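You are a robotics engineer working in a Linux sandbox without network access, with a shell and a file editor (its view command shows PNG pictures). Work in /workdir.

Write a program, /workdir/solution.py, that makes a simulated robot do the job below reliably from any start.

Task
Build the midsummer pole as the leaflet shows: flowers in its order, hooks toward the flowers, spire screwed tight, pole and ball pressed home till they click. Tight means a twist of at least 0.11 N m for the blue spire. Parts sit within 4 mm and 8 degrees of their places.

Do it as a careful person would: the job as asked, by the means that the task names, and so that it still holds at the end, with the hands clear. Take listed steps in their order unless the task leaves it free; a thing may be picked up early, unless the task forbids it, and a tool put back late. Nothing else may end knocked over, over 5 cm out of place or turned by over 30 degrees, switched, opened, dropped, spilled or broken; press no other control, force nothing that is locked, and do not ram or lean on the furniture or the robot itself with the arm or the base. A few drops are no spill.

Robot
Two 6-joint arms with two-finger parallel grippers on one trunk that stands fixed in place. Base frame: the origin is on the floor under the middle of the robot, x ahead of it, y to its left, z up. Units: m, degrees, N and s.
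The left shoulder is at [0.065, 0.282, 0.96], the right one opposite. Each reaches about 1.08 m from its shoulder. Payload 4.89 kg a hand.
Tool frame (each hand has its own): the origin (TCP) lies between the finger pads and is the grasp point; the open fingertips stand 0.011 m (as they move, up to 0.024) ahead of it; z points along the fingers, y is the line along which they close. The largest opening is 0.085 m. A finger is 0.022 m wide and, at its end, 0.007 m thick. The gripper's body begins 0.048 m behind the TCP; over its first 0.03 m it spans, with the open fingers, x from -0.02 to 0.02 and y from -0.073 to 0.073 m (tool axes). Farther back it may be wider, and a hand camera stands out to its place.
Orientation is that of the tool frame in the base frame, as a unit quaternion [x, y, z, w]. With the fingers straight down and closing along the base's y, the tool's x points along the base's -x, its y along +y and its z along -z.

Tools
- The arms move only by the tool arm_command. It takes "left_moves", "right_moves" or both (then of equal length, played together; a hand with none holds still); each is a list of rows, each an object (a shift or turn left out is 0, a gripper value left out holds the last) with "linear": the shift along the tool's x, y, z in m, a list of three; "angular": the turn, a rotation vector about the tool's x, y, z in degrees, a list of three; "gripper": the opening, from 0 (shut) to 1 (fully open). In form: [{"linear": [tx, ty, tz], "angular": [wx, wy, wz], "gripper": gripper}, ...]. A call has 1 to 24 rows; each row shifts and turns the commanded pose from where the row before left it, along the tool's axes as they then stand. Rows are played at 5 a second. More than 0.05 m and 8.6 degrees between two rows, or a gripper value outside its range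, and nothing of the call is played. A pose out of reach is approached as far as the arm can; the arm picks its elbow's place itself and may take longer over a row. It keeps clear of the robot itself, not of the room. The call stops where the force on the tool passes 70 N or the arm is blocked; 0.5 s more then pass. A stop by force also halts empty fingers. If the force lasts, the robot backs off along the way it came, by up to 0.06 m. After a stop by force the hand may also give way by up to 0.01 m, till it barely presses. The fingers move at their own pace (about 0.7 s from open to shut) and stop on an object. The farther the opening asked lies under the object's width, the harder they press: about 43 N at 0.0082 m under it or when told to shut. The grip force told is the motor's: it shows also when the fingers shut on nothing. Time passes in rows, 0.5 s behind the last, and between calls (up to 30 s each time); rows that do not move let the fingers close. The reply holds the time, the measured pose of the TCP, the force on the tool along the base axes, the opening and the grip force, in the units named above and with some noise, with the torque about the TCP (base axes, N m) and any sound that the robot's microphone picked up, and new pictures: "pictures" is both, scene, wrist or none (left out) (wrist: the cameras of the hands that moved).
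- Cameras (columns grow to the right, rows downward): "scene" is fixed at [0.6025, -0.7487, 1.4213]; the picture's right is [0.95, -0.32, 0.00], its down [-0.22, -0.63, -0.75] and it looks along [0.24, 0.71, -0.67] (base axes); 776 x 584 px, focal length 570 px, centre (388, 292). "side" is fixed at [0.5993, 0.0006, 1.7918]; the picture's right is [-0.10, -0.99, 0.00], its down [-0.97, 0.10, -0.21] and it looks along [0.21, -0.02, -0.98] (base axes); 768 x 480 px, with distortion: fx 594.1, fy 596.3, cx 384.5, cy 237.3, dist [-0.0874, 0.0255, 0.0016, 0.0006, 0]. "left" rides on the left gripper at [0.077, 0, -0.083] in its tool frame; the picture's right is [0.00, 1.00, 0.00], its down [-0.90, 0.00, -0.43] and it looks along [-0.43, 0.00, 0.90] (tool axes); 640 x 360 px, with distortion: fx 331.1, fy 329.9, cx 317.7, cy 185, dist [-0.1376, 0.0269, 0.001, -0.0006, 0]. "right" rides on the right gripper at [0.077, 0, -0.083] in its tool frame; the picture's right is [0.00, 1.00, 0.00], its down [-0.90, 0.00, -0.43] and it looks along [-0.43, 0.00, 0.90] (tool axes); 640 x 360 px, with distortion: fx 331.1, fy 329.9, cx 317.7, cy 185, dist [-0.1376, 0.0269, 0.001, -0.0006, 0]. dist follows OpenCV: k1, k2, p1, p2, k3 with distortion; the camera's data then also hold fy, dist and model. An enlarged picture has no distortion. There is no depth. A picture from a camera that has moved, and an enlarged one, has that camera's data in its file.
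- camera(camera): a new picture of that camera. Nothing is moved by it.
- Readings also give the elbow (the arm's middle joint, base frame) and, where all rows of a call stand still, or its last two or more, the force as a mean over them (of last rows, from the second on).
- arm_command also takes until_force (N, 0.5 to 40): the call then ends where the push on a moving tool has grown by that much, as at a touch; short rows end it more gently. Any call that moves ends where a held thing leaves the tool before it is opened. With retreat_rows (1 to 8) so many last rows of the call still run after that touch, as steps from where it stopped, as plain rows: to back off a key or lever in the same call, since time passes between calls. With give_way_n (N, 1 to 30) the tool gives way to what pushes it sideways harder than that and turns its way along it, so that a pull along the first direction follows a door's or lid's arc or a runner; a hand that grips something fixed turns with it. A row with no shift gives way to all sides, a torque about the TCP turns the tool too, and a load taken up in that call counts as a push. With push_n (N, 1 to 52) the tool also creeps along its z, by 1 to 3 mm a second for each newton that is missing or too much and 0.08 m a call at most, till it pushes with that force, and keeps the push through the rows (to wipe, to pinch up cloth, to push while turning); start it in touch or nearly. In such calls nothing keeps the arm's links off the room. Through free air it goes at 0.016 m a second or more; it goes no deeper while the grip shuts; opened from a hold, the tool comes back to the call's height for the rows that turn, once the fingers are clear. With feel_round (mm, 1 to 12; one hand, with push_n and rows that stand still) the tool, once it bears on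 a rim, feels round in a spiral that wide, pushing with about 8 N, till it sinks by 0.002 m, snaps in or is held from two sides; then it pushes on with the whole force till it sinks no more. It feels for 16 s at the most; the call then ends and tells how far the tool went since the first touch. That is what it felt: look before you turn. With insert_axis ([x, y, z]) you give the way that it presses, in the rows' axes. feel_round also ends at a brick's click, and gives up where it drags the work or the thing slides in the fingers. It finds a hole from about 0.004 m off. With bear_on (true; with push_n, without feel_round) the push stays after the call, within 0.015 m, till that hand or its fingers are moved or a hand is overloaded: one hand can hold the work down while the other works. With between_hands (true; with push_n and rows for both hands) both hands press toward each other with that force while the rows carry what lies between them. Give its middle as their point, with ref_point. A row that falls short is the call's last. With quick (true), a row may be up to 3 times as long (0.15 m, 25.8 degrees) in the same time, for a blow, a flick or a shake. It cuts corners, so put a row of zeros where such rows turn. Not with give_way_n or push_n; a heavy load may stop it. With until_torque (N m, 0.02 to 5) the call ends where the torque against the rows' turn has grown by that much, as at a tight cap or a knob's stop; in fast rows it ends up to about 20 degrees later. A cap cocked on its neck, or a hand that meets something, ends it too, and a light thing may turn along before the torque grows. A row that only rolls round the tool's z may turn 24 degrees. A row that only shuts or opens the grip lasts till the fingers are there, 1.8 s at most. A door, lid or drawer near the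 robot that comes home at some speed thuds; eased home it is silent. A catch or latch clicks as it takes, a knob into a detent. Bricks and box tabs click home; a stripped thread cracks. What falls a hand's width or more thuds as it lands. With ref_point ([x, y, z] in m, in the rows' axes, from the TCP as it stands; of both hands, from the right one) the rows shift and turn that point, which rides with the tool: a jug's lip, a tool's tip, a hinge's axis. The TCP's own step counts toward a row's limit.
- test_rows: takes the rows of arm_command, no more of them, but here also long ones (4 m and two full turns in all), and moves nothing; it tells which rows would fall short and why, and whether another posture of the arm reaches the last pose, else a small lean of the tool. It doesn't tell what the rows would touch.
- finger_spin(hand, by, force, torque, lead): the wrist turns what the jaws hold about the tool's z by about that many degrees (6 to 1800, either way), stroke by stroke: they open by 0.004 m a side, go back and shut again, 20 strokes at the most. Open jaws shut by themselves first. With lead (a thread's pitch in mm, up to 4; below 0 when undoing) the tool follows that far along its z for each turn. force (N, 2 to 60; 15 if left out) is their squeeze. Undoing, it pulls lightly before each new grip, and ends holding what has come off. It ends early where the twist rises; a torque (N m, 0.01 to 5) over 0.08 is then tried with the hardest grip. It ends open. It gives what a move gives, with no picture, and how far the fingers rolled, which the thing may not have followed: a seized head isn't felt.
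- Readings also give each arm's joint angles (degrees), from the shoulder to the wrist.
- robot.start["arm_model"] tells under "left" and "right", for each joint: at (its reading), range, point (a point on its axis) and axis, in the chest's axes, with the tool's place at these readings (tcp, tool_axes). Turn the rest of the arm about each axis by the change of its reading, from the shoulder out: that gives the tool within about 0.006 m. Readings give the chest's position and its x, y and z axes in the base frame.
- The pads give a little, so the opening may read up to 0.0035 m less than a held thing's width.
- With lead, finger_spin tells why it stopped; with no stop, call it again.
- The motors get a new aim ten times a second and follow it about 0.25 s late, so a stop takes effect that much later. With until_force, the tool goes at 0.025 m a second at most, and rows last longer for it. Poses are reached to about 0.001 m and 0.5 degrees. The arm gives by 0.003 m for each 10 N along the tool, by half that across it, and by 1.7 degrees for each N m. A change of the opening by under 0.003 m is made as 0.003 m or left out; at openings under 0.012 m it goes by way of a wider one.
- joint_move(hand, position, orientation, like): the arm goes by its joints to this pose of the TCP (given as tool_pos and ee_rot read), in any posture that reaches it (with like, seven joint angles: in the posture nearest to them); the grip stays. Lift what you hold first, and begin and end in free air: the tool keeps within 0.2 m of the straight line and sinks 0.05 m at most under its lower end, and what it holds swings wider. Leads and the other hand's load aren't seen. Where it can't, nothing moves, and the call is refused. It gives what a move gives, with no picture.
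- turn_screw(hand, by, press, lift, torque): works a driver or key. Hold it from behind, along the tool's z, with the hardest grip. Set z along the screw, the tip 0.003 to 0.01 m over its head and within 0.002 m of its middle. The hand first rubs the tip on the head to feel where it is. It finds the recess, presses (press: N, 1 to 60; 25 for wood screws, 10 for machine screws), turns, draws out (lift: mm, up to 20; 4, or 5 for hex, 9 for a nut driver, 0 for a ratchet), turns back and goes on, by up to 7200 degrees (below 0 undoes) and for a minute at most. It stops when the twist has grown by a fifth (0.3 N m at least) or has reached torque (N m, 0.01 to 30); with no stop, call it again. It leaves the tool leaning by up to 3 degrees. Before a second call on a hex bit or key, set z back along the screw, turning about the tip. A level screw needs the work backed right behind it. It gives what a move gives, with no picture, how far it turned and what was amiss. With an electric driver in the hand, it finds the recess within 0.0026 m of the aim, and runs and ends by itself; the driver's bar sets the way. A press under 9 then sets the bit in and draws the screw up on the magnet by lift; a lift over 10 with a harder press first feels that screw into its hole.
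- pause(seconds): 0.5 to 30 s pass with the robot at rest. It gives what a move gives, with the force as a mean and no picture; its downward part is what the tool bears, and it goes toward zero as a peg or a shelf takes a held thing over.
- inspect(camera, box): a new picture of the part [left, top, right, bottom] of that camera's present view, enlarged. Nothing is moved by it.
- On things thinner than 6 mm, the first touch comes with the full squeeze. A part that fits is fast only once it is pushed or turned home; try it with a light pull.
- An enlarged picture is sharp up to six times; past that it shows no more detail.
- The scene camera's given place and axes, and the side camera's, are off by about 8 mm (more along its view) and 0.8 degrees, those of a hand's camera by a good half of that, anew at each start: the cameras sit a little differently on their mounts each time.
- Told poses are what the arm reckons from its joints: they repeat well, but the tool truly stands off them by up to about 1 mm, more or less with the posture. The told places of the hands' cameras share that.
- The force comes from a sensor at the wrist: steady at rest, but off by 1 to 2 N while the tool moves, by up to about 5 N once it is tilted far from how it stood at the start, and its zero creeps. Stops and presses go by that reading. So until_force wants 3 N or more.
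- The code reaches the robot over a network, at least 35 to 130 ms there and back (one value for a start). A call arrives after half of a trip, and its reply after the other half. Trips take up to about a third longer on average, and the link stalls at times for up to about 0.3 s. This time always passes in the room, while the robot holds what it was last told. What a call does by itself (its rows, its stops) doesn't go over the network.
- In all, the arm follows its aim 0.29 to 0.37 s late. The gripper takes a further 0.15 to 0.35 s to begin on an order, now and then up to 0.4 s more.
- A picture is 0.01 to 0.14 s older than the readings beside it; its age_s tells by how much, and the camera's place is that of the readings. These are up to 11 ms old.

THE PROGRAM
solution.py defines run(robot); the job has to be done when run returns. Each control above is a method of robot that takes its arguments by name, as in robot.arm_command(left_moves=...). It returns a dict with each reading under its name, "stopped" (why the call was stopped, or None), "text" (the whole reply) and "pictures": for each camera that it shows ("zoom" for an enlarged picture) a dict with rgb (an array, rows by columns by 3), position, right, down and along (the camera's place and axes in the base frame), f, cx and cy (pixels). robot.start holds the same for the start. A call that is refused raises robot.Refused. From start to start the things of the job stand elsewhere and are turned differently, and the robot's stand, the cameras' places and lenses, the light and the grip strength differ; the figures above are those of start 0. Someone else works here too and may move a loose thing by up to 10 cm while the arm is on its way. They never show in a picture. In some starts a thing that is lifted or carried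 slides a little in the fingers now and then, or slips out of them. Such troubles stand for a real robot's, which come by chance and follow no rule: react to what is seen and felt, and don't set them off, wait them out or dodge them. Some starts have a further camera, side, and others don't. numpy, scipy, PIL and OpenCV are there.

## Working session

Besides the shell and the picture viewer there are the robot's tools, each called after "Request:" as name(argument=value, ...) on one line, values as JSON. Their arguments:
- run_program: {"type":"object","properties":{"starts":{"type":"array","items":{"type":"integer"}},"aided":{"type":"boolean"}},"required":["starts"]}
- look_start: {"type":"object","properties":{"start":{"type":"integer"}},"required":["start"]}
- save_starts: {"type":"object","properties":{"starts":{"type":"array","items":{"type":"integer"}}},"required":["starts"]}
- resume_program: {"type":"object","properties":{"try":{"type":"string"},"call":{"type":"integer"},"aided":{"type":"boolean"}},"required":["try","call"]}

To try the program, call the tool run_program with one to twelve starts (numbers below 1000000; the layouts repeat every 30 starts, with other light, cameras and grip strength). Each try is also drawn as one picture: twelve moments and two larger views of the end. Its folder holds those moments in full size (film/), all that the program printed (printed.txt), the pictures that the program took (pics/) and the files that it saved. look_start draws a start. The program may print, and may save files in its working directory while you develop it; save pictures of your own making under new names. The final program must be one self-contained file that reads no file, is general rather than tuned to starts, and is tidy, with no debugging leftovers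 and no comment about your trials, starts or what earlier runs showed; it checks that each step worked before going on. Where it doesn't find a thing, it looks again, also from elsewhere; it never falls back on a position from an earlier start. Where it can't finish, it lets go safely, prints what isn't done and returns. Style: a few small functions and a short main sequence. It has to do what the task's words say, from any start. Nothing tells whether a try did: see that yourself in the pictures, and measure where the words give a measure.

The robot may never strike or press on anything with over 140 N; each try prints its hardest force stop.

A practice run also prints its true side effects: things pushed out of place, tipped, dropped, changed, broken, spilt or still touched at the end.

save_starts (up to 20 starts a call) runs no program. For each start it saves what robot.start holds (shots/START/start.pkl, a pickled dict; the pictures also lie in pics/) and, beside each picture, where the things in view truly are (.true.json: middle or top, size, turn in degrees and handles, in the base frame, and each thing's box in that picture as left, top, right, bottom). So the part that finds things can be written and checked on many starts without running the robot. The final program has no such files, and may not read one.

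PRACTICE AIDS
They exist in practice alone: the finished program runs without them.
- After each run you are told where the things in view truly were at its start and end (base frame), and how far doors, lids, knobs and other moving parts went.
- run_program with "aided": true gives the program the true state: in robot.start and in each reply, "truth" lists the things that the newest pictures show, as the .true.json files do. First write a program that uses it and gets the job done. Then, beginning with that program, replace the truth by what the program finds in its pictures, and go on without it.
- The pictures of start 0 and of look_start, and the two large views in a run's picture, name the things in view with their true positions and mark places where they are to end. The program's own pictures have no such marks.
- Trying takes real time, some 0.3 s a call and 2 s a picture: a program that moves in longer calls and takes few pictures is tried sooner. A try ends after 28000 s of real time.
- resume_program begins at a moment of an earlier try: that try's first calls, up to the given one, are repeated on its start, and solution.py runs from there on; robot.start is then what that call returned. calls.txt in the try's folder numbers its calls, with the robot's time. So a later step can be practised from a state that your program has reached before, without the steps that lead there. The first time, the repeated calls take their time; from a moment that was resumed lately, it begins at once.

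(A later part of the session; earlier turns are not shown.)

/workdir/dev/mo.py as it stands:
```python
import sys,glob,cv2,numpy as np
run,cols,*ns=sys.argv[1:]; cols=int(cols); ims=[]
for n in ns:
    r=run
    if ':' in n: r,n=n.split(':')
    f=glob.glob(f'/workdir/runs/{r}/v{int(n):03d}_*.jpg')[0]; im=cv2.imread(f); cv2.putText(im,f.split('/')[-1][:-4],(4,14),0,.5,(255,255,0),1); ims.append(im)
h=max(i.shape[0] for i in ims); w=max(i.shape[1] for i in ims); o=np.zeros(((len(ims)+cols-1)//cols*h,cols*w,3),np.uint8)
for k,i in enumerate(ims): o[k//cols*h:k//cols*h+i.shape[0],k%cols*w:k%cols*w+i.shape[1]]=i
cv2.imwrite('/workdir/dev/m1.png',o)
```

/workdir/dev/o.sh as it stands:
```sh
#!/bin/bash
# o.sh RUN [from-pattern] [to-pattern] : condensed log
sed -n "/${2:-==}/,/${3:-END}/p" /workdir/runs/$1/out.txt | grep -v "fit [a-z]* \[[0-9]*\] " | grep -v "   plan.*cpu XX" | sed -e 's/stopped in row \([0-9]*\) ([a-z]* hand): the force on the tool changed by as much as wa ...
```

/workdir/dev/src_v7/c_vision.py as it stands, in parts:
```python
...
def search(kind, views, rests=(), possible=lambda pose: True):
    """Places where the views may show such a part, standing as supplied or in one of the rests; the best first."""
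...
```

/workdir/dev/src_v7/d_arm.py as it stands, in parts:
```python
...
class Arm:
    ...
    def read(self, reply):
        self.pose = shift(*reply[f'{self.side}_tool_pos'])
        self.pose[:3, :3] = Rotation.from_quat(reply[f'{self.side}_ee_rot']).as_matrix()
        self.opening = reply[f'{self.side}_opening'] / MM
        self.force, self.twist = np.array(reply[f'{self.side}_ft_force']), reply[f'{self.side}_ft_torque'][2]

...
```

```bash
cd /workdir/dev; ./o.sh 031_start43 "== white" "== blue" | cut -c1-170 | head -48
```

```text
== white flower after call 26 t=46.1
 plan left c3 w26/40 1/30 > -29/30 cpu 0.4
 27 t=79.4 l travel<approach n=13 p=[814. 212.9 862.5] F=[-0.7 -2.2 0. ] T=[0.24, -0.1, 0.16] o=40.1
 rest [28] [ 0.8 -0.2 0. ] [-0. 0. 59.1] 0.56 [65]
 plan left c3 w26/40 0/30 > -29/30 cpu 0.4
 29 t=81.1 l grasp<fetch n=3 p=[814. 213.1 862.6] F=[-0.9 -2.4 -0.1] T=[0.26, -0.13, 0.17] o=40.1
 30 t=84.4 l grasp<fetch n=4 p=[844.6 214. 809.7] F=[-0.7 -2.5 -0.2] T=[0.29, -0.12, 0.18] o=40.1
 31 t=85.7 l set_fingers<grasp n=1 p=[844.6 214.1 809.7] F=[-0.5 -2.5 -0.3] T=[0.27, -0.1, 0.17] o=25.8
 32 t=87.2 l withdraw<fetch n=4 p=[844.5 213.8 854.7] F=[-0.3 -1.7 -1.1] T=[0.18, -0.13, 0.09] o=25.8
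 33 t=90.1 l travel<align n=11 p=[809.8 44.4 851.1] F=[-0.9 -1.9 0. ] T=[0.19, -0.11, 0.13] o=25.5
 34 t=91.6 r travel<watch n=4 p=[ 752.9 -140.1 895.4] F=[ 2. 0.7 -0.4] T=[-0.12, 0.28, 0.23] o=85.3
 reg [35, 36] [ 0.4 -0.1 -0. ] [-0. 0. 0.] 0.95 [334 119] drift [0.3 0.2]
 measure vs seat [ 0.5 0.1 42. ] [-0. -1.2 1. ] | vs guess [ 0.5 -0.1 0.9] [-0.1 -1. 1.1] held 0.69 [79 43]
 37 t=93.9 l lower<mount n=3 p=[810.4 44.7 829.7] F=[-0.8 -1.9 -0.3] T=[0.18, -0.13, 0.13] o=25.5
 38 t=97.8 l lower<mount n=16 p=[811.1 44.4 809. ] F=[-0.9 -1.8 3.8] T=[0.19, -0.08, 0.13] o=25.2
 39 t=99.1 l set_fingers<let_go n=1 p=[811.3 44. 807.6] F=[-0.7 -1.6 -0.5] T=[0.13, -0.13, 0.09] o=36.0
 40 t=100.6 l let_go<mount n=4 p=[786.4 58.9 860.2] F=[-0.6 -2. -0.8] T=[0.17, -0.14, 0.11] o=36.0
 reg [41, 42] [-0.1 0.2 -0. ] [-0. 0. -0.] 0.92 [252 133] drift [0.3 0.1]
 measure vs seat [ 0.5 -0.4 0.5] [ 0.1 -0.6 7.2] | vs guess [ 0.5 -0.4 0.5] [ 0.1 -0.6 7.2] free 0.54 [72 62]
! mishap: the white flower is not in its place
 plan left c5 w26/40 -6/31 > -14/30 cpu 0.1
 43 t=103.0 l travel<approach n=6 p=[778.7 44.5 862.1] F=[-0.5 -2. -0.6] T=[0.21, -0.11, 0.13] o=40.1
 rest [44] [-0.6 -0.3 0. ] [-0.2 -0. 11.2] 0.71 [85]
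 plan left c5 w26/40 -10/31 > -29/30 cpu 0.1
 45 t=104.6 l grasp<fetch n=3 p=[778.5 47.9 861.8] F=[-0.2 -2.4 -0.9] T=[0.24, -0.12, 0.16] o=40.1
 46 t=107.8 l grasp<fetch n=3 p=[808.2 41.7 811.1] F=[-1.1 -2.2 -0.3] T=[0.23, -0.18, 0.17] o=40.1
 47 t=109.1 l set_fingers<grasp n=1 p=[808.2 41.7 811.1] F=[-1.2 -2.4 -0.3] T=[0.23, -0.2, 0.18] o=25.8
 48 t=111.6 l withdraw<fetch n=4 p=[808.5 41.3 849.8] F=[-0.4 -2.3 -1.4] T=[0.23, -0.17, 0.14] o=25.8
 49 t=112.9 l withdraw<fetch n=3 p=[808.5 41.3 849.8] F=[-0.4 -2.3 -0.9] T=[0.24, -0.13, 0.14] o=25.8
 50 t=114.6 l travel<align n=5 p=[810.1 44.2 849.8] F=[-0.6 -2.2 -0.6] T=[0.21, -0.13, 0.14] o=25.8
 reg [51, 52] [-0.3 0.1 -0. ] [-0. 0. -0.] 0.94 [327 119] drift [0.3 0.2]
 measure vs seat [ 0.2 -0.6 38.8] [ 0.3 0.6 -0.2] | vs guess [ 0.2 0. -0.9] [ 0.5 0.4 -0.3] held 0.66 [79 47]
 53 t=116.7 l lower<mount n=3 p=[809.1 45.3 832.1] F=[-0.7 -1.9 -0.3] T=[0.18, -0.11, 0.14] o=25.8
 54 t=120.8 l lower<mount n=17 p=[809.4 45.5 811.1] F=[-0.9 -2.3 2.1] T=[0.21, -0.18, 0.17] o=25.8
 55 t=121.8 l set_fingers<let_go n=1 p=[809.2 45.4 809.6] F=[-0.6 -2. -1.2] T=[0.16, -0.17, 0.13] o=36.4
 56 t=123.3 l let_go<mount n=4 p=[782.3 60.1 861.4] F=[-0.6 -1.9 -1.2] T=[0.16, -0.17, 0.11] o=36.4
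 reg [57, 58] [ 0.1 -0. -0. ] [-0. 0. 0.] 0.92 [257 134] drift [0.3 0.1]
 measure vs seat [0.4 0.4 0.6] [-0.3 -0.8 0.1] | vs guess [0.4 0.4 0.6] [-0.3 -0.8 0.1] free 0.61 [84 65]
== blue flower after call 58 t=123.3
```

```bash
cd /workdir/dev; ./o.sh 031_start32 "== long" "== short" | grep -v "stock \|look<\|travel<look\|reg \[" | cut -c1-190 | sed -e 's/ T=\[[^]]*\]//' | head -120
```

```text
== long bar after call 276 t=696.3
 plan right c5 w22/36 99/45^ > 81/45^ cpu 0.0
 277 t=702.0 r travel<approach n=24 p=[ 715.9 -364.3 844.3] F=[ 0. 0.6 -1.1] o=36.8
 278 t=704.3 r travel<approach n=8 p=[ 697.8 -404.1 809.2] F=[-0.6 1.5 -0.5] o=36.8
 rest [279] [-0.1 -0.1 -0. ] [-0. -0. -0.] 0.84 [223]
 plan right c5 w22/36 99/45^ > 81/45^ cpu 0.0
 280 t=705.8 r grasp<fetch n=3 p=[ 696.1 -403.6 808. ] F=[-1.1 1.2 -0.2] o=36.8
 281 t=709.1 r grasp<fetch n=4 p=[ 690.2 -361.3 765.1] F=[-1. 1.6 -0.7] o=36.8
 282 t=710.4 r set_fingers<grasp n=1 p=[ 690.1 -361.3 765. ] F=[-1.2 1.4 -0.7] o=22.0
 283 t=712.0 r withdraw<fetch n=4 p=[ 689.4 -361.4 810.4] F=[-0.3 1.3 -0.6] o=0.0 STOP4: the held thing left the tool
! mishap: the long bar is not in the hand
 284 t=713.5 r set_fingers<let_go n=1 p=[ 689.4 -361.4 810.4] F=[-0.2 1.1 -0.7] o=32.0
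 285 t=715.0 r let_go n=4 p=[ 695.9 -403.5 853.1] F=[-0.3 1.5 -1.3] o=32.0
 find long bar
 search [287, 289, 291, 294, 296, 298] cpu 17 [ 685.9 -338.9 747. ] up1.00 0.75| [ 685.9 -338.9 747. ] up1.00 0.75| [ 685.9 -338.9 747. ] up1.00 0.75| [ 685.9 -338.9 747. ] up1.00 0.75| [ 68
 search [300, 302, 304] cpu 13 [ 685.8 -339.2 747. ] up1.00 0.91| [ 685.8 -339.2 747. ] up1.00 0.91| [ 685.8 -339.2 747. ] up1.00 0.91| [ 685.8 -339.2 747. ] up1.00 0.91| [ 685.8 -339.2 747.
 found long bar [ 686. -339.1 746.4] axis [-0.0, -0.0, 1.0]
 plan right c5 w22/36 97/45^ > 81/45^ cpu 0.0
 305 t=790.6 r travel<approach n=16 p=[ 695.3 -412.3 807.2] F=[-1.1 1.6 0.1] o=36.0
 rest [306] [-0.2 0.2 -0. ] [-0. -0. -0.] 0.89 [237]
 plan right c5 w22/36 97/45^ > 81/45^ cpu 0.0
 307 t=792.1 r grasp<fetch n=3 p=[ 694.8 -411. 807.1] F=[-1. 1.6 -0.3] o=36.0
 308 t=795.4 r grasp<fetch n=3 p=[ 689.4 -370.1 764.7] F=[-0.8 1.2 -0.1] o=36.0
 309 t=796.9 r set_fingers<grasp n=1 p=[ 689.4 -370.2 764.9] F=[-1.2 1. 0.5] o=22.0
 310 t=798.5 r withdraw<fetch n=4 p=[ 688.9 -370.5 809.6] F=[-0.1 0.8 -0.8] o=0.0 STOP4: the held thing left the tool
! mishap: the long bar is not in the hand
 311 t=799.8 r set_fingers<let_go n=1 p=[ 688.9 -370.5 809.6] F=[-0.2 0.8 -0.9] o=32.0
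 312 t=801.3 r let_go n=4 p=[ 693.7 -412.6 852.4] F=[-1.1 1.1 -1.1] o=32.0
 find long bar
 search [314, 316, 318, 321, 323, 325] cpu 17 [ 687.6 -346.9 747. ] up1.00 0.75| [ 687.6 -346.9 747. ] up1.00 0.75| [ 687.6 -346.9 747. ] up1.00 0.75| [ 687.6 -346.9 747. ] up1.00 0.75| [ 68
 search [327, 329, 331] cpu 14 [ 687.5 -347.2 747. ] up1.00 0.90| [ 687.5 -347.2 747. ] up1.00 0.90| [ 687.5 -347.1 747. ] up-1.00 0.78| [ 687.5 -347.1 747. ] up1.00 0.63| [ 687.5 -347.1 747
 found long bar [ 687.8 -347.2 746.4] axis [-0.0, 0.0, 1.0]
 plan right c5 w22/36 99/45^ > 81/45^ cpu 0.0
 332 t=878.7 r travel<approach n=15 p=[ 698.7 -419.8 807.4] F=[-0.4 1.4 -1.1] o=36.0
 rest [333] [-0.3 -0. -0. ] [ 0. -0. 0.1] 0.90 [241]
 plan right c5 w22/36 99/45^ > 81/45^ cpu 0.0
 334 t=880.2 r grasp<fetch n=3 p=[ 698.7 -419.8 807.4] F=[-0.5 1.3 -0.9] o=36.0
 335 t=883.5 r grasp<fetch n=4 p=[ 691.7 -378.1 764.7] F=[-1. 1.8 -0.1] o=36.0
 336 t=885.0 r set_fingers<grasp n=1 p=[ 691.8 -378.2 764.9] F=[-1.2 1.1 1.2] o=22.0
 337 t=886.6 r withdraw<fetch n=4 p=[ 691.4 -377.1 809.4] F=[-0.4 1.7 -1.5] o=22.0
 338 t=891.9 r travel<align n=23 p=[ 843.7 -84.1 1039.3] F=[-1.3 1.5 -0.3] o=22.0
 339 t=895.3 l travel<watch n=13 p=[ 708.4 22.7 1122.8] F=[-0.7 0.3 0.7] o=35.6
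 measure vs seat [-32.6 6.9 106.1] [-0.2 0.6 -0.4] | vs guess [ 0.2 -0.2 0.1] [-0.2 0.5 -0.3] held 0.81 [142 204]
 342 t=898.2 r lower<mount n=4 p=[ 876.2 -91.6 1021.8] F=[-1. 1.9 -0.3] o=22.0
 343 t=903.7 r lower<mount n=24 p=[876. -92.1 959.4] F=[-0.8 1.5 0.4] o=22.0
 344 t=905.8 r lower<mount n=6 p=[875.8 -91.9 933.1] F=[-0.9 1.2 3.5] o=22.0
 345 t=907.6 r set_fingers<let_go n=1 p=[875.7 -91.9 933.1] F=[-0.9 0.8 -0.4] o=31.6
 346 t=909.1 r let_go<mount n=4 p=[ 868.8 -134.3 973.4] F=[-0.7 1.8 -0.8] o=31.6
 measure vs seat [-0.2 -0.9 0. ] [-0.1 0.4 0.1] | vs guess [-0.2 -0.9 0. ] [-0.1 0.4 0.1] free 0.59 [145 163]
== sleeve after call 348 t=909.1
 plan right c1 w23/37 -15/35 > 21/35 cpu 0.1
 349 t=915.2 r travel<approach n=24 p=[ 758. -427.4 836.6] F=[-0.2 0. 0.3] o=36.8
 350 t=916.1 r travel<approach n=1 p=[ 758.1 -427.4 836.7] F=[0. 0. 0.1] o=36.8
 rest [351] [ 0.6 -0.4 0. ] [ 0. -0. 0.] 0.87 [91]
 plan right c1 w23/37 -15/35 > 21/35 cpu 0.1
 352 t=917.7 r grasp<fetch n=3 p=[ 759.6 -427.9 836. ] F=[-0.2 -0.2 0. ] o=36.8
 353 t=921.0 r grasp<fetch n=4 p=[ 794. -436.9 785.9] F=[0. 0.2 1. ] o=36.8
 354 t=922.4 r set_fingers<grasp n=1 p=[ 793.8 -436.8 785.7] F=[-0.3 0.1 0.5] o=23.7
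 355 t=923.9 r withdraw<fetch n=4 p=[ 794.1 -436.8 831.2] F=[-0.9 0.4 0.1] o=23.7
 356 t=925.1 r fetch<mount n=2 p=[ 795.5 -429.6 846.8] F=[-0.1 0. 0.1] o=23.7
 357 t=928.2 r fetch<mount n=12 p=[ 793.9 -429.5 846.9] F=[ 1. -0.2 -1.9] o=23.7 right hand out of reach, approached as far as the arm can: row 12 (row 12: joint 3 at it
 INJECTED DROP at [ 793.9 -429.5 846.9]
 358 t=929.5 r set_fingers<fetch n=1 p=[ 793.9 -429.4 846.9] F=[ 1.1 -0.5 -2.3] o=35.6
 359 t=931.0 r set_fingers<fetch n=1 p=[ 793.9 -429.4 846.9] F=[ 0.9 -0.3 -2.1] o=0.0
 360 t=934.6 l travel<align n=14 p=[ 579.6 359.8 1060.9] F=[-0.1 -0.2 0.4] o=35.6
 361 t=940.3 r travel<align n=24 p=[ 874. -62.5 1061.7] F=[-0.8 0.1 0.5] o=0.0
 362 t=941.2 r travel<align n=1 p=[ 874.3 -62.6 1061.2] F=[-0.5 0.3 0. ] o=0.0
! mishap: the sleeve is not in the hand
 363 t=942.7 r set_fingers<let_go n=1 p=[ 874.3 -62.6 1061.3] F=[-0.6 0.3 0.3] o=32.8
 364 t=944.1 r let_go n=3 p=[ 842.1 -75. 1110. ] F=[-0.8 0.4 0.5] o=32.8
 plan right c5 w23/37 21/35 > 21/35 cpu 0.2
 365 t=946.0 r travel<approach n=5 p=[ 841.4 -75.8 1017.7] F=[-0.8 1. 0.5] o=36.8
 rest [366] [0.8 0.7 0. ] [0. 0. 0.] 0.10 [10]
 find sleeve
 search [368, 370, 372, 374, 376, 378] cpu 6 [ 772.2 -467. 752. ] up-0.00 0.81| [ 772.2 -467. 752. ] up0.00 0.81| [ 772.2 -467. 752. ] up-0.00 0.80| [ 772.2 -467. 752. ] up0.00 0.80| [813.1 
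 search [380, 382, 384] cpu 9 [ 772.2 -466.9 752. ] up0.00 0.85| [ 772.2 -466.9 752. ] up-0.00 0.85| [ 772.2 -466.9 752. ] up0.00 0.85| [ 772.2 -466.9 752. ] up-0.00 0.85| [ 770.1 -467.5 761
 found sleeve [ 772.4 -466.9 751.3] axis [-0.8, 0.59, -0.0]
 plan right c20 w23/37 120/16^ > 21/75 cpu 0.2
 385 t=998.6 r travel<approach n=8 p=[ 789.1 -491. 825.4] F=[-0.5 0.1 -0.8] o=36.8
 rest [386] [-0. -0.2 -0. ] [0. 0. 0.] 0.81 [88]
 plan right c20 w23/37 120/16^ > 21/75 cpu 0.2
 387 t=1000.3 r grasp<fetch n=3 p=[ 789.9 -490.4 826.6] F=[-0.4 0.6 -1.2] o=36.8
 388 t=1003.6 r grasp<fetch n=4 p=[ 781.7 -476.3 769.1] F=[ 0.4 0.5 -0.4] o=36.8
 389 t=1004.9 r set_fingers<grasp n=1 p=[ 781.7 -476.4 769. ] F=[ 0.5 0.7 -0.1] o=22.4
 390 t=1006.4 r withdraw<fetch n=4 p=[ 781.1 -476.7 814.4] F=[-0.1 0.7 -1. ] o=22.4
 391 t=1012.1 r travel<align n=24 p=[ 864.2 -73.4 1056.9] F=[-1.3 1.3 0.1] o=22.4
 392 t=1013.4 r travel<align n=3 p=[ 865.7 -66.1 1050. ] F=[-1.7 1.5 1.7] o=22.4
 393 t=1018.4 l travel<watch n=21 p=[ 845.1 128.4 1124.6] F=[-1.4 -0.1 -0.6] o=35.6
 measure vs seat [ 0.7 0.1 92. ] [-0.4 -1. -0.3] | vs guess [ 0.8 0. -0.3] [-0.3 -1.1 -0. ] held 0.72 [62 55]
 396 t=1020.4 r lower<mount n=3 p=[ 865.6 -66.6 1033.7] F=[-1. 1.2 0.8] o=22.4
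 397 t=1025.9 r lower<mount n=24 p=[865.5 -66.5 971.9] F=[-1. 1.3 1. ] o=22.4
 398 t=1027.2 r lower<mount n=3 p=[865.1 -66.4 958.4] F=[-2.2 1.4 2.1] o=22.4
 399 t=1028.5 r set_fingers<let_go n=1 p=[865.3 -66.3 957.5] F=[-2. 1.5 0.7] o=33.1
 400 t=1029.8 r let_go<mount n=3 p=[811.6 -87.2 973.9] F=[-0.9 1.6 1.1] o=33.1
 measure vs seat [-0.4 0.2 0.1] [-0. -0.1 -0. ] | vs guess [-0.4 0.2 0.1] [-0. -0.1 -0. ] free 0.70 [85 55]
== short bar after call 402 t=1029.8
```

```bash
cd /workdir/dev; ./o.sh 031_start32 "== short" "== ball" | grep -v "stock \|look<\|travel<look\|stroke\|search \[" | cut -c1-260 | sed -e 's/ T=\[[^]]*\]//' | head -120
```

```text
== short bar after call 402 t=1029.8
 plan right c7 w22/36 68/45^ > 81/45^ cpu 0.0
 403 t=1036.0 r travel<approach n=24 p=[ 824.6 -284.9 917.4] F=[-0.3 1.3 -0.8] o=36.4
 404 t=1039.3 r travel<approach n=13 p=[ 828.5 -354.2 807. ] F=[-0.7 1.5 0.2] o=36.4
 rest [405] [ 0.1 0. -0. ] [-0. 0. -0.1] 0.89 [234]
 plan right c7 w22/36 68/45^ > 81/45^ cpu 0.0
 406 t=1040.8 r grasp<fetch n=3 p=[ 829.9 -354.6 807.6] F=[-1.1 2.3 -0.1] o=36.4
 407 t=1044.1 r grasp<fetch n=3 p=[ 845.4 -315.6 765.7] F=[-1.1 1.2 0.5] o=36.4
 408 t=1045.4 r set_fingers<grasp n=1 p=[ 845.5 -315.7 765.9] F=[-1. 1.2 1. ] o=22.0
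 409 t=1047.0 r withdraw<fetch n=4 p=[ 845.2 -315.4 810.8] F=[-0.9 1.8 -1.1] o=22.0
 410 t=1048.7 r travel<align n=22 p=[ 798.2 -293.9 906.5] F=[-0.5 1.4 -1.4] o=0.0 STOP5: the held thing left the tool
! mishap: the right arm was stopped on its way
 411 t=1050.2 r set_fingers<let_go n=1 p=[ 798.1 -293.5 906.8] F=[-1.1 1.8 -0.6] o=32.0
 412 t=1051.5 r let_go n=3 p=[ 782.6 -333.1 948.9] F=[-0.5 2. -0.4] o=32.0
 find short bar
 found short bar [ 790.7 -353.5 746.9] axis [-0.01, 0.01, 1.0]
 plan right c7 w22/36 45/45^ > 81/45^ cpu 0.0
 432 t=1130.9 r travel<approach n=23 p=[ 738.3 -405.9 807.4] F=[-1.4 2. 0.1] o=36.0
 rest [433] [ 0.3 -0.2 -0. ] [-0. 0. -0.] 0.81 [195]
 plan right c7 w22/36 45/45^ > 81/45^ cpu 0.0
 434 t=1132.4 r grasp<fetch n=3 p=[ 739.4 -405.3 808.4] F=[-1.7 2.3 -0.4] o=36.0
 435 t=1135.7 r grasp<fetch n=4 p=[ 768.7 -375.5 764.9] F=[-0.6 1.7 -0.1] o=36.0
 436 t=1137.0 r set_fingers<grasp n=1 p=[ 768.6 -375.5 764.9] F=[-0.8 1.5 -0.2] o=22.0
 437 t=1138.5 r withdraw<fetch n=4 p=[ 769.2 -374.7 810.2] F=[-0.5 1.6 -0.8] o=22.0
 438 t=1143.8 r travel<align n=22 p=[ 841.8 -84.2 1038.2] F=[-0.5 2.1 0. ] o=22.0
 439 t=1147.2 l travel<watch n=13 p=[ 707.9 21.6 1124.5] F=[-0.8 0.3 0.5] o=35.6
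 reg [440, 441] [ 0.7 -0.8 -0. ] [-0. 0. 0.] 0.54 [ 45 178] drift [0.2 0.5]
 measure vs seat [-35.3 7.4 46.1] [-0.8 -0.3 0.3] | vs guess [0.5 0.2 1.2] [-0.8 0.1 0.4] held 0.66 [133 156]
 442 t=1150.2 r lower<mount n=4 p=[ 876.9 -92.5 1020.8] F=[-0.9 2.1 -1. ] o=22.0
 443 t=1154.5 r lower<mount n=18 p=[876.7 -92.8 992.4] F=[-2.1 4.5 3.3] o=22.0
 444 t=1156.7 r set_fingers<let_go n=1 p=[876.6 -92.7 992.4] F=[-0.9 2.1 -0.7] o=31.6
 445 t=1158.3 r let_go<mount n=4 p=[ 870.1 -135.5 1032.9] F=[-0.4 2.3 -0.8] o=31.6
 reg [446, 447] [-0.1 0.2 -0. ] [-0. 0. 0.] 0.41 [ 9 190] drift [0.3 0.5]
 measure vs seat [-0.6 -0.8 0.5] [-0.5 -2.5 -0. ] | vs guess [-0.6 -0.8 0.5] [-0.5 -2.5 -0. ] free 0.67 [148 166]
== spire after call 447 t=1158.3
 plan right c5 w27/41 15/33 > 21/33 cpu 0.2
 448 t=1162.5 l travel<approach n=14 p=[ 580.5 360.3 1060.1] F=[-0.4 -0.4 0.7] o=35.6
 449 t=1168.3 r travel<approach n=24 p=[634.3 -70.6 851.4] F=[-0.1 1. -0.1] o=40.8
 450 t=1170.0 r travel<approach n=5 p=[659.6 -67.6 821.5] F=[-1.2 1.5 0.6] o=40.8
 rest [451] [-0.9 0. 0. ] [ 0. 0. -0.] 0.87 [89]
 plan right c5 w27/41 15/33 > 21/33 cpu 0.2
 452 t=1171.7 r grasp<fetch n=3 p=[659.5 -67.6 821.5] F=[-1.3 1.5 0.6] o=40.8
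 453 t=1175.0 r grasp<fetch n=3 p=[690. -58.7 771. ] F=[-1.3 1.2 0.9] o=40.8
 454 t=1176.5 r set_fingers<grasp n=1 p=[690. -58.7 771. ] F=[-1.4 1. 1. ] o=27.6
 455 t=1178.0 r withdraw<fetch n=4 p=[690. -58.5 816.4] F=[-0.7 1.5 -0.2] o=27.6
 456 t=1179.0 r fetch<mount n=1 p=[691.4 -59.1 834.1] F=[-0.1 1.1 -0.1] o=27.6
 457 t=1182.2 r fetch<mount n=12 p=[690.9 -58.1 840.5] F=[ 1.1 -0.1 -1.9] o=27.6 right hand out of reach, approached as far as the arm can: row 12 (row 12: joint 3 at its end (1
 INJECTED DROP at [690.9 -58.1 840.5]
 458 t=1183.5 r set_fingers<fetch n=1 p=[691.1 -59.7 837.3] F=[ 0.7 0.7 -2.5] o=38.7 the right wrist leant on something, up to 25 N
 459 t=1185.0 r set_fingers<fetch n=1 p=[690.6 -59.2 836.7] F=[ 0.6 0.2 -3.2] o=0.0 the right wrist leant on something, up to 18 N
 460 t=1189.5 r travel<align n=18 p=[ 879.8 -63.3 1043.2] F=[-0.8 0.8 0.2] o=0.0 the right wrist leant on something, up to 16 N
! mishap: the spire is not in the hand
 461 t=1191.0 r set_fingers<let_go n=1 p=[ 879.7 -63.5 1043.3] F=[-1. 0.9 0.2] o=36.8
 462 t=1192.5 r let_go n=4 p=[ 849.4 -75.4 1094. ] F=[-0.8 0.9 0. ] o=36.8
 plan right c5 w27/41 21/33 > 21/33 cpu 0.2
 463 t=1194.0 r travel<approach n=3 p=[ 847.6 -74.2 1063.1] F=[-0.5 1.3 0.7] o=40.8
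 rest [464] [0. 0. 0.] [ 0. 0. -0.] 0.00 [0]
 find spire
 found spire [706.5 -44.5 748.8] axis [0.01, 0.0, 1.0]
 plan right c5 w27/41 16/32 > 21/33 cpu 0.2
 484 t=1244.8 l travel<approach n=18 p=[ 578.5 359.8 1059.7] F=[-0.7 0. 0.3] o=35.6
 485 t=1248.5 r travel<approach n=15 p=[670.4 -53.2 822.5] F=[-0.8 1.5 0.7] o=40.8
 rest [486] [0.1 0.3 0. ] [ 0. 0. -0.] 0.66 [67]
 plan right c5 w27/41 16/32 > 21/33 cpu 0.2
 487 t=1250.2 r grasp<fetch n=3 p=[671.8 -53.3 821. ] F=[-0.2 0.8 -0.3] o=40.8
 488 t=1253.5 r grasp<fetch n=3 p=[701.6 -46. 769.7] F=[-0.9 1.4 0.7] o=40.8
 489 t=1254.8 r set_fingers<grasp n=1 p=[701.6 -46. 769.6] F=[-0.5 1.3 0.8] o=27.6
 490 t=1256.3 r withdraw<fetch n=4 p=[702. -46.1 815.5] F=[-0.2 1.1 -0.1] o=27.6
 491 t=1260.6 r travel<align n=17 p=[ 879.2 -64. 1045.8] F=[-0.7 1.1 0. ] o=27.6
 492 t=1264.1 l travel<watch n=14 p=[ 845.6 127.2 1122.8] F=[-1.9 -0.4 -0.5] o=35.6
 reg [493, 494] [-2.5 2. -0. ] [ 0. 0. -0.] 0.27 [85 61] drift [0.1 0. ]
 rest [495, 496] [-1.6 1.7 -0. ] [ 0. -0. -1.] 0.41 [97 27]
! mishap: the pole is not where it was
 497 t=1266.5 r withdraw n=3 p=[ 879.3 -64. 1047.7] F=[-1.2 0.6 0.3] o=27.6
 498 t=1267.8 r withdraw n=3 p=[ 879.3 -64. 1047.6] F=[-1. 0.7 0.3] o=27.6
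 499 t=1269.1 r travel<align n=3 p=[ 876.7 -59.6 1047.4] F=[-0.9 1.3 -0.1] o=27.6
 reg [500, 501] [-0.5 0.4 -0. ] [0. 0. 0.] 0.38 [121 81] drift [0.8 0.5]
 measure vs seat [ 0.7 0.5 35. ] [ 0.4 -0.1 0.1] | vs guess [-0. -0.2 0.9] [0.1 0.1 0. ] held 0.50 [45 50]
 502 t=1271.3 r lower<mount n=3 p=[ 875.9 -59.9 1027.4] F=[-0.8 1.1 1.3] o=27.6
 503 t=1274.5 r lower<mount n=12 p=[ 876.1 -60. 1014.4] F=[-2.9 -0.4 1.1] o=27.6 FSTOP12
 504 t=1278.0 l travel<screw n=14 p=[ 579.3 360.4 1060.9] F=[-0.2 -0.3 0.1] o=35.6
 505 t=1279.3 r set_fingers<screw n=1 p=[ 877.2 -59.6 1013.4] F=[-0.8 0.6 0.4] o=36.8
 576 t=1490.8 r set_fingers<let_go n=1 p=[ 882.1 -64.4 1013.9] F=[-0.4 1.2 0.1] o=37.2
 577 t=1492.1 r let_go<screw n=3 p=[ 860.6 -88.9 1063.6] F=[-0.4 1.4 0.2] o=37.2
 rest [579] [ 0.3 -1.3 -0. ] [-0. 0. -1.6] 0.46 [192]
== ball after call 579 t=1494.8
```

```bash
cd /workdir/dev; python mo.py 031_start32 2 493 494 500 501; python - <<'E'
import glob,re,collections,numpy as np
D=collections.defaultdict(list)
for f in glob.glob('/workdir/runs/03*_start*/out.txt')+glob.glob('/workdir/runs/02[789]*_start*/out.txt'):
    part=None
    for l in open(f):
        if l.startswith('== '): part=l[3:].split(' after')[0]; part=part.split()[-1] if 'flower' in part or 'birch' in part else part.split()[0] if 'wreath' in part else part
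        m=re.match(r'    reg .*?\] (\d\.\d\d) ',l)
        if m: D[part].append((float(m[1]),f.split('/')[3],l.split(']')[0][8:]))
for k,v in D.items():
    v.sort(); print(k,len(v),'med %.2f'%v[len(v)//2][0],v[:5])
E
```

```text
flower 427 med 0.73 [(0.56, '030_start37', '[124, 125'), (0.59, '029_start37', '[123, 124'), (0.61, '027_start5', '[143, 144'), (0.61, '029_start37', '[140, 141'), (0.61, '029_start44', '[123, 124')]
birch 117 med 0.68 [(0.44, '030_start35', '[390, 391'), (0.45, '030_start35', '[396, 397'), (0.57, '027_start1', '[204, 205'), (0.57, '027_start11', '[155, 156'), (0.57, '027_start11', '[161, 162')]
pole 38 med 0.67 [(0.48, '030_start47', '[194, 195'), (0.5, '030_start38', '[548, 549'), (0.52, '029_start37', '[188, 189'), (0.54, '029_start39', '[225, 226'), (0.54, '031_start38', '[263, 264')]
long bar 70 med 0.60 [(0.53, '029_start37', '[212, 213'), (0.53, '030_start35', '[483, 484'), (0.54, '029_start44', '[221, 222'), (0.54, '030_start37', '[214, 215'), (0.55, '027_start11', '[215, 216')]
sleeve 69 med 0.71 [(0.48, '028_start7', '[83, 84'), (0.51, '031_start35', '[265, 266'), (0.52, '030_start40', '[382, 383'), (0.57, '027_start5', '[252, 253'), (0.58, '029_start44', '[240, 241')]
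short bar 71 med 0.54 [(0.17, '028_start7', '[107, 108'), (0.37, '031_start35', '[282, 283'), (0.38, '028_start7', '[113, 114'), (0.41, '030_start35', '[514, 515'), (0.41, '030_start35', '[520, 521')]
spire 35 med 0.76 [(0.27, '031_start32', '[493, 494'), (0.38, '031_start32', '[500, 501'), (0.53, '030_start37', '[349, 350'), (0.56, '028_start6', '[120, 121'), (0.56, '030_start36', '[359, 360')]
ball 25 med 0.80 [(0.09, '027_start11', '[360, 361'), (0.09, '027_start11', '[381, 382'), (0.09, '027_start11', '[388, 389'), (0.1, '027_start11', '[367, 368'), (0.1, '027_start11', '[374, 375')]
large 90 med 0.64 [(0.21, '027_start11', '[447, 448'), (0.22, '027_start11', '[435, 436'), (0.22, '027_start11', '[441, 442'), (0.22, '027_start11', '[453, 454'), (0.24, '027_start11', '[501, 502')]
small 84 med 0.63 [(0.32, '027_start11', '[537, 538'), (0.34, '027_start11', '[531, 532'), (0.35, '027_start11', '[543, 544'), (0.41, '027_start11', '[546, 547'), (0.48, '030_start35', '[710, 711')]
```

View /workdir/dev/m1.png

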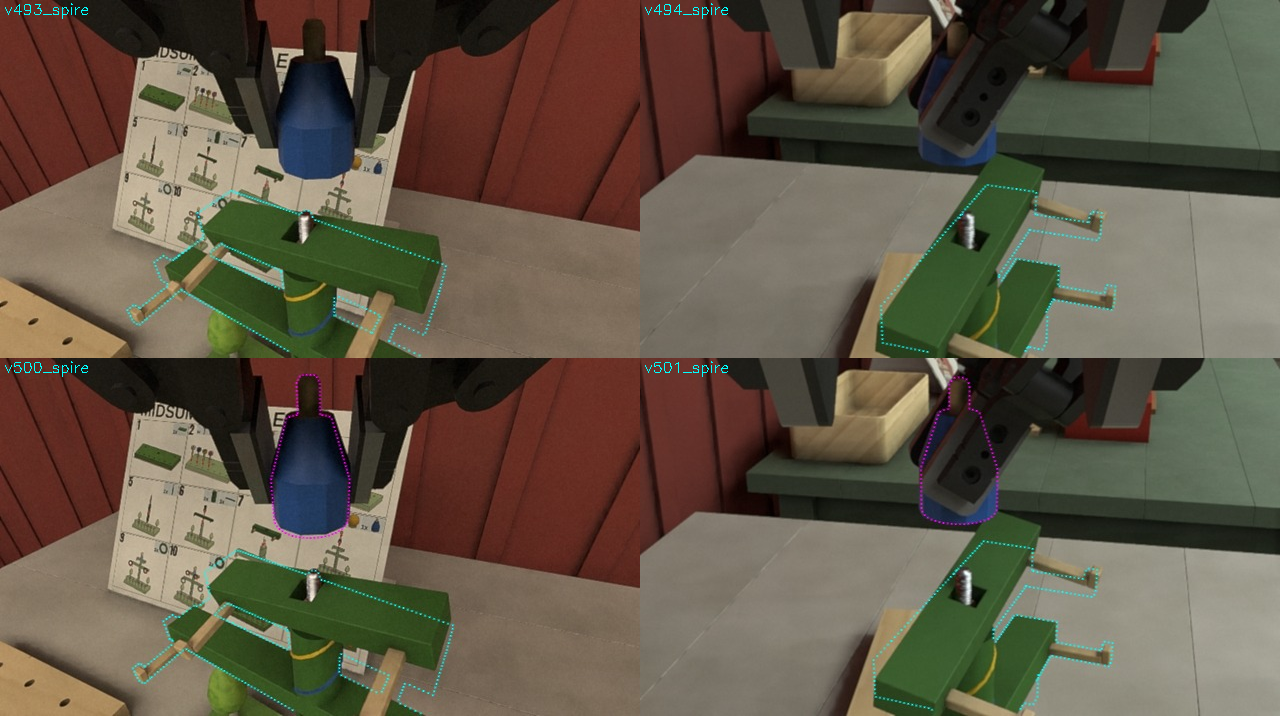

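```bash
cd /workdir/dev; python mo.py 031_start32 2 446 447 464 451; grep -n "^  4[4-9][0-9] t=" ../runs/031_start32/out.txt | sed -n 5,36p | cut -c1-210 | grep -v "grasp\|set_fingers"
```

```text
585:  448 t=1162.5 l travel<approach n=14 p=[ 580.5  360.3 1060.1] F=[-0.4 -0.4  0.7] T=[0.03, -0.02, -0.03] o=35.6
586:  449 t=1168.3 r travel<approach n=24 p=[634.3 -70.6 851.4] F=[-0.1  1.  -0.1] T=[-0.13, -0.06, -0.05] o=40.8
587:  450 t=1170.0 r travel<approach n=5 p=[659.6 -67.6 821.5] F=[-1.2  1.5  0.6] T=[-0.21, -0.13, -0.12] o=40.8
593:  455 t=1178.0 r withdraw<fetch n=4 p=[690.  -58.5 816.4] F=[-0.7  1.5 -0.2] T=[-0.19, -0.1, -0.14] o=27.6
594:  456 t=1179.0 r fetch<mount n=1 p=[691.4 -59.1 834.1] F=[-0.1  1.1 -0.1] T=[-0.15, -0.05, -0.09] o=27.6
595:  457 t=1182.2 r fetch<mount n=12 p=[690.9 -58.1 840.5] F=[ 1.1 -0.1 -1.9] T=[-0.06, 0.28, -0.08] o=27.6 right hand out of reach, approached as far as the arm can: row 12 (row 12: joint 3 at its end (1 is a
599:  460 t=1189.5 r travel<align n=18 p=[ 879.8  -63.3 1043.2] F=[-0.8  0.8  0.2] T=[-0.11, -0.12, -0.07] o=0.0 the right wrist leant on something, up to 16 N
602:  462 t=1192.5 r let_go<install n=4 p=[ 849.4  -75.4 1094. ] F=[-0.8  0.9  0. ] T=[-0.14, -0.12, -0.09] o=36.8
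604:  463 t=1194.0 r travel<approach n=3 p=[ 847.6  -74.2 1063.1] F=[-0.5  1.3  0.7] T=[-0.18, -0.05, -0.09] o=40.8
607:  465 t=1196.2 l travel<look n=7 p=[ 734.1  336.6 1047.9] F=[-0.7 -0.2  0.5] T=[0.0, -0.08, -0.01] o=35.6
608:  467 t=1199.3 l travel<look n=11 p=[ 819.4  231.  1042.9] F=[-0.3 -0.1  0.4] T=[-0.01, -0.01, -0.02] o=35.6
609:  469 t=1201.4 l travel<look n=6 p=[ 722.4  160.6 1080.5] F=[ 0.1 -0.7  0.5] T=[0.06, 0.02, 0.0] o=35.6
610:  471 t=1205.0 r travel<look n=14 p=[ 734.8 -415.9 1049.2] F=[0.  1.5 0.3] T=[-0.21, -0.01, -0.03] o=40.8
611:  473 t=1208.1 r travel<look n=11 p=[ 819.8 -308.4 1043.8] F=[ 0.1  0.9 -0.6] T=[-0.14, -0.03, -0.03] o=40.8
612:  475 t=1210.2 r travel<look n=6 p=[ 722.9 -240.  1080.1] F=[-0.3 -0.2 -1.3] T=[0.01, -0.01, -0.04] o=40.8
623:  477 t=1224.7 l travel<look n=14 p=[666.4  13.9 866. ] F=[-0.8 -0.4  0.2] T=[0.01, -0.08, 0.02] o=35.6
624:  479 t=1228.4 l travel<look n=14 p=[690.4 -44.1 885.8] F=[-0.5 -0.5  0.3] T=[0.04, -0.04, -0.01] o=35.6
625:  481 t=1231.0 r travel<look n=9 p=[ 580.  -359.6 1059.5] F=[-0.3  0.1  0. ] T=[-0.03, -0.07, -0.01] o=40.8
626:  482 t=1234.0 l travel<look n=11 p=[663.1 -86.7 870.8] F=[0.3 0.2 0.8] T=[-0.08, 0.09, -0.03] o=35.6
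630:  484 t=1244.8 l travel<approach n=18 p=[ 578.5  359.8 1059.7] F=[-0.7  0.   0.3] T=[-0.04, -0.07, -0.04] o=35.6
631:  485 t=1248.5 r travel<approach n=15 p=[670.4 -53.2 822.5] F=[-0.8  1.5  0.7] T=[-0.22, -0.09, -0.11] o=40.8
637:  490 t=1256.3 r withdraw<fetch n=4 p=[702.  -46.1 815.5] F=[-0.2  1.1 -0.1] T=[-0.16, -0.05, -0.08] o=27.6
638:  491 t=1260.6 r travel<align n=17 p=[ 879.2  -64.  1045.8] F=[-0.7  1.1  0. ] T=[-0.16, -0.13, -0.09] o=27.6
```

View /workdir/dev/m1.png

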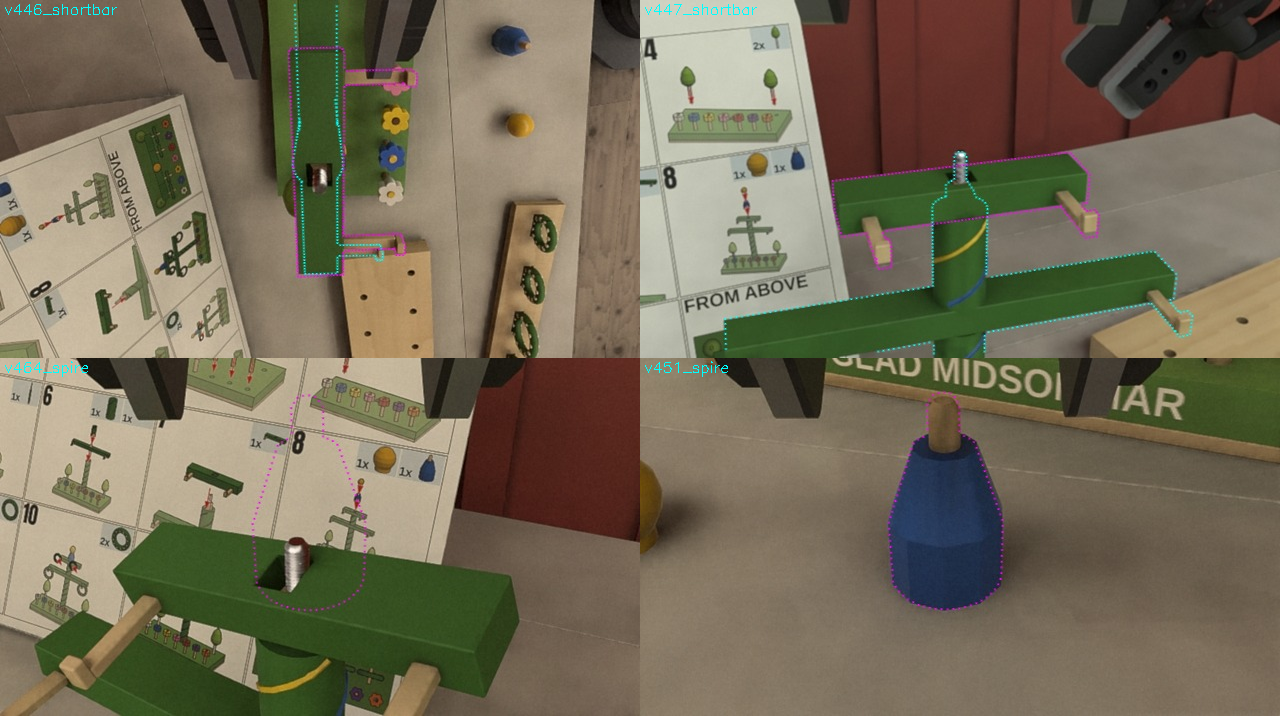

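```bash
cd /workdir/dev; python - <<'E'
import glob,re,collections
seen=collections.defaultdict(list); n=0; carried=0
for f in sorted(glob.glob('/workdir/runs/0[23]*_start*/out.txt')):
    r=f.split('/')[3]
    if r<'024': continue
    part=None; n+=1; L=open(f).read().split('\n'); ev=[]
    for i,l in enumerate(L):
        if l.startswith('== '): part=l[3:].split(' after')[0]; carried+=1
        if 'left the tool' in l and ' t=' in l: ev.append(f"{part}@{l.split()[3].split('<')[0]}:{re.search(r'row (..)',l)[1].strip()}/{re.search(r'n=(..)',l)[1].strip()}")
    if ev: print(r,ev)
print(n,carried)
E
./o.sh 031_start34 "== pole" "END" | grep -v "stock \|look<\|travel<look\|stroke" | cut -c1-200 | sed -e 's/ T=\[[^]]*\]//' | head -30; ls ../runs/031_start34/*.jpeg
```

```text
024_start3 ['large right wreath@travel:8/17']
025_start14 ['sleeve@travel:10/17']
025_start17 ['sleeve@travel:9/16']
029_start39 ['left birch@withdraw:4/4', 'short bar@withdraw:4/4']
030_start32 ['sleeve@withdraw:4/4']
030_start37 ['short bar@withdraw:4/4', 'short bar@withdraw:4/4']
030_start38 ['sleeve@travel:11/24']
031_start32 ['long bar@withdraw:4/4', 'long bar@withdraw:4/4', 'short bar@travel:5/22']
70 981
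== pole after call 211 t=460.6
 plan right c1 w24/38 6/46 > -2/46 cpu 0.2
 216 t=470.4 r travel<approach n=7 p=[ 875.9 -460.2 879.3] F=[-1.9 -0.1 0.3] o=38.0
 rest [213, 215, 217] [ 0.3 1.1 -0. ] [-0. -0. -0.6] 0.81 [115 118 181]
 plan right c1 w24/38 6/46 > -2/46 cpu 0.1
 218 t=472.3 r grasp<fetch n=3 p=[ 874.9 -459. 879.2] F=[-2.1 -0.2 -0.1] o=38.0
 219 t=475.7 r grasp<fetch n=4 p=[ 918.7 -453.3 837.5] F=[-2.1 0.1 0. ] o=38.0
 220 t=477.1 r set_fingers<grasp n=1 p=[ 918.8 -453.4 837.6] F=[-2. -0.5 -0.4] o=24.0
 221 t=478.6 r withdraw<fetch n=4 p=[ 918. -453.7 882.7] F=[-2. -0.4 -1.1] o=24.0
 222 t=480.2 r fetch<mount n=4 p=[ 913.9 -418. 882.6] F=[-2.3 -0.4 -0.8] o=24.0
 223 t=483.4 r fetch<mount n=12 p=[ 914. -418. 882.3] F=[ 0.5 0.5 -0.6] o=24.0
 INJECTED DROP at [ 914. -418. 882.3]
 224 t=484.8 r set_fingers<fetch n=1 p=[ 913.9 -418.1 882.1] F=[ 0.3 0.1 -0.3] o=36.4
 225 t=486.3 r set_fingers<fetch n=1 p=[ 913.9 -418.1 882.1] F=[ 0.3 0.3 -0.3] o=0.0
 226 t=490.5 l travel<align n=17 p=[ 580.2 360. 1061.5] F=[-2.1 -0.2 0.1] o=35.6
 227 t=495.7 r travel<align n=21 p=[868.3 -49.4 877.9] F=[-2.4 -0.1 -0.4] o=0.0
! mishap: the pole is not in the hand
 228 t=497.3 r set_fingers<let_go n=1 p=[868.3 -49.5 877.7] F=[-2.5 0.1 -0.2] o=34.0
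 229 t=498.8 r let_go n=4 p=[825. -47.2 919.3] F=[-1.7 -0.4 -0.9] o=34.0
 plan right c5 w24/38 13/46 > 13/46 cpu 0.2
 234 t=507.3 r travel<approach n=8 p=[824.8 -61. 879.6] F=[-1.7 -0.3 0.2] o=38.0
 rest [231, 233, 235] [ 8.8 3.7 -0. ] [-0. 0. 15.9] 0.05 [ 4 7 13]
 find pole
 search [237, 239, 241, 243, 245, 247] cpu 57 [ 894.9 -418.3 775.9] up0.00 0.81| [ 894.9 -418.3 775.9] up0.00 0.81| [ 895. -418.3 775.9] up-0.00 0.45| [ 895. -418.3 775.9] up-0.00 0.45| [ 901.3 -427.6
 search [249, 251, 253] cpu 9 [ 894.8 -418.2 775.9] up-0.00 0.77| [ 894.8 -418.2 775.9] up-0.00 0.77| [ 894.8 -418.3 775.9] up0.00 0.40| [ 894.8 -418.3 775.9] up0.00 0.40| [ 895.5 -419. 762.9] up0.00 
 found pole [ 895.1 -418. 774.7] axis [0.99, 0.11, 0.0]
! mishap: there is no room to take the pole
! mishap: there is no room to take the pole
! mishap: there is no room to take the pole
! mishap: there is no room to take the pole
../runs/031_start34/v254_scene.jpeg
```

```bash
cd /workdir/dev; cat t22.py; echo ----; cat t23.py
```

```text
# fake runs with one part fallen near its way:  seed N run part-indices
exec(open('/workdir/dev/fake.py').read().split("if __name__")[0])
rng=np.random.default_rng(int(sys.argv[1])); N=int(sys.argv[2]); screw=lambda b,a,p:let_go(a)
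import io,contextlib
setup(sys.argv[3]); base={p.name:p.found for p in B.parts}
for k in map(int,sys.argv[4:]):
    out=[]; ok=[]; t0=time.time()
    for it in range(N):
        for j,p in enumerate(B.parts): p.found,p.placed=base[p.name],j<k
        for arm in B.arms: arm.part=None; arm.move(arm.home)
        CUR=B.parts[k]; K=CUR.kind; pts=B.obstacles(without=CUR); tree=cKDTree(pts)
        while 1:
            u=rng.uniform(0,1)**1.5; c=(1-u)*base[CUR.name][:2,3]+u*CUR.seat[:2,3]+rng.normal(0,.035,2); j=rng.integers(len(K.resting((0,)*(not K.stands)+K.lies))); lev=rng.choice([0,0,25.5])
            rest=K.resting((0,)*(not K.stands)+K.lies)[j]; lying=.01<1-abs(rest[2,2])
            mid=shift(z=K.waist*MM); roll=turn('z',rng.uniform(0,360)*(K.symmetry<=90))
            P=shift(*c,lev*MM)@turn('z',rng.uniform(0,360))@rest@roll; body=apply(P,K.solid)
            if tree.query(body)[0].min()<(.004 if not lev else .0015) or body[:,0].min()<.6: continue
            if lev and tree.query([*c,TABLE+.024])[0]>.005: continue
            break
        CUR.found=P; LOG.clear(); R.bad=set(); R.g=1
        try:
            with contextlib.redirect_stdout(io.StringIO()): mount(B,CUR)
            ok.append(len(LOG))
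            if R.bad: out.append(f'{R.bad}')
        except Mishap as e: out.append(f'{(K.middle(P)*1000).round()} ax{P[:3,2].round(1)} gap {cKDTree(pts[pts[:,2]>body[:,2].min()+.002]).query(body)[0].min()*1000:.0f}: {str(e)[9:16]} {len(LOG)}')
    print(CUR.name,f'ok {ok} cpu {(time.time()-t0)/N:.0f}',*out,sep='\n   ',flush=True)
----
# plans for a part lying at a free spot, by heading:  run part-index rest-index x y
exec(open('/workdir/dev/fake.py').read().split("if __name__")[0])
screw=lambda b,a,p:let_go(a)
setup(sys.argv[1]); k=int(sys.argv[2]); base={p.name:p.found for p in B.parts}
for yaw in range(0,360,45):
    for j,p in enumerate(B.parts): p.found,p.placed=base[p.name],j<k
    for arm in B.arms: arm.part=None; arm.move(arm.home)
    CUR=B.parts[k]; K=CUR.kind; CUR.found=shift(float(sys.argv[4]),float(sys.argv[5]))@turn('z',yaw)@K.resting((0,)*(not K.stands)+K.lies)[int(sys.argv[3])]@turn('z',20*(K.symmetry<=90)); LOG.clear(); R.bad=set(); t0=time.time()
    try: mount(B,CUR)
    except Mishap as e: LOG.append(str(e))
    print(yaw,f'cpu {time.time()-t0:.0f}',R.bad or '',' | '.join(l.split(':',1)[-1] for l in LOG),flush=True)
```

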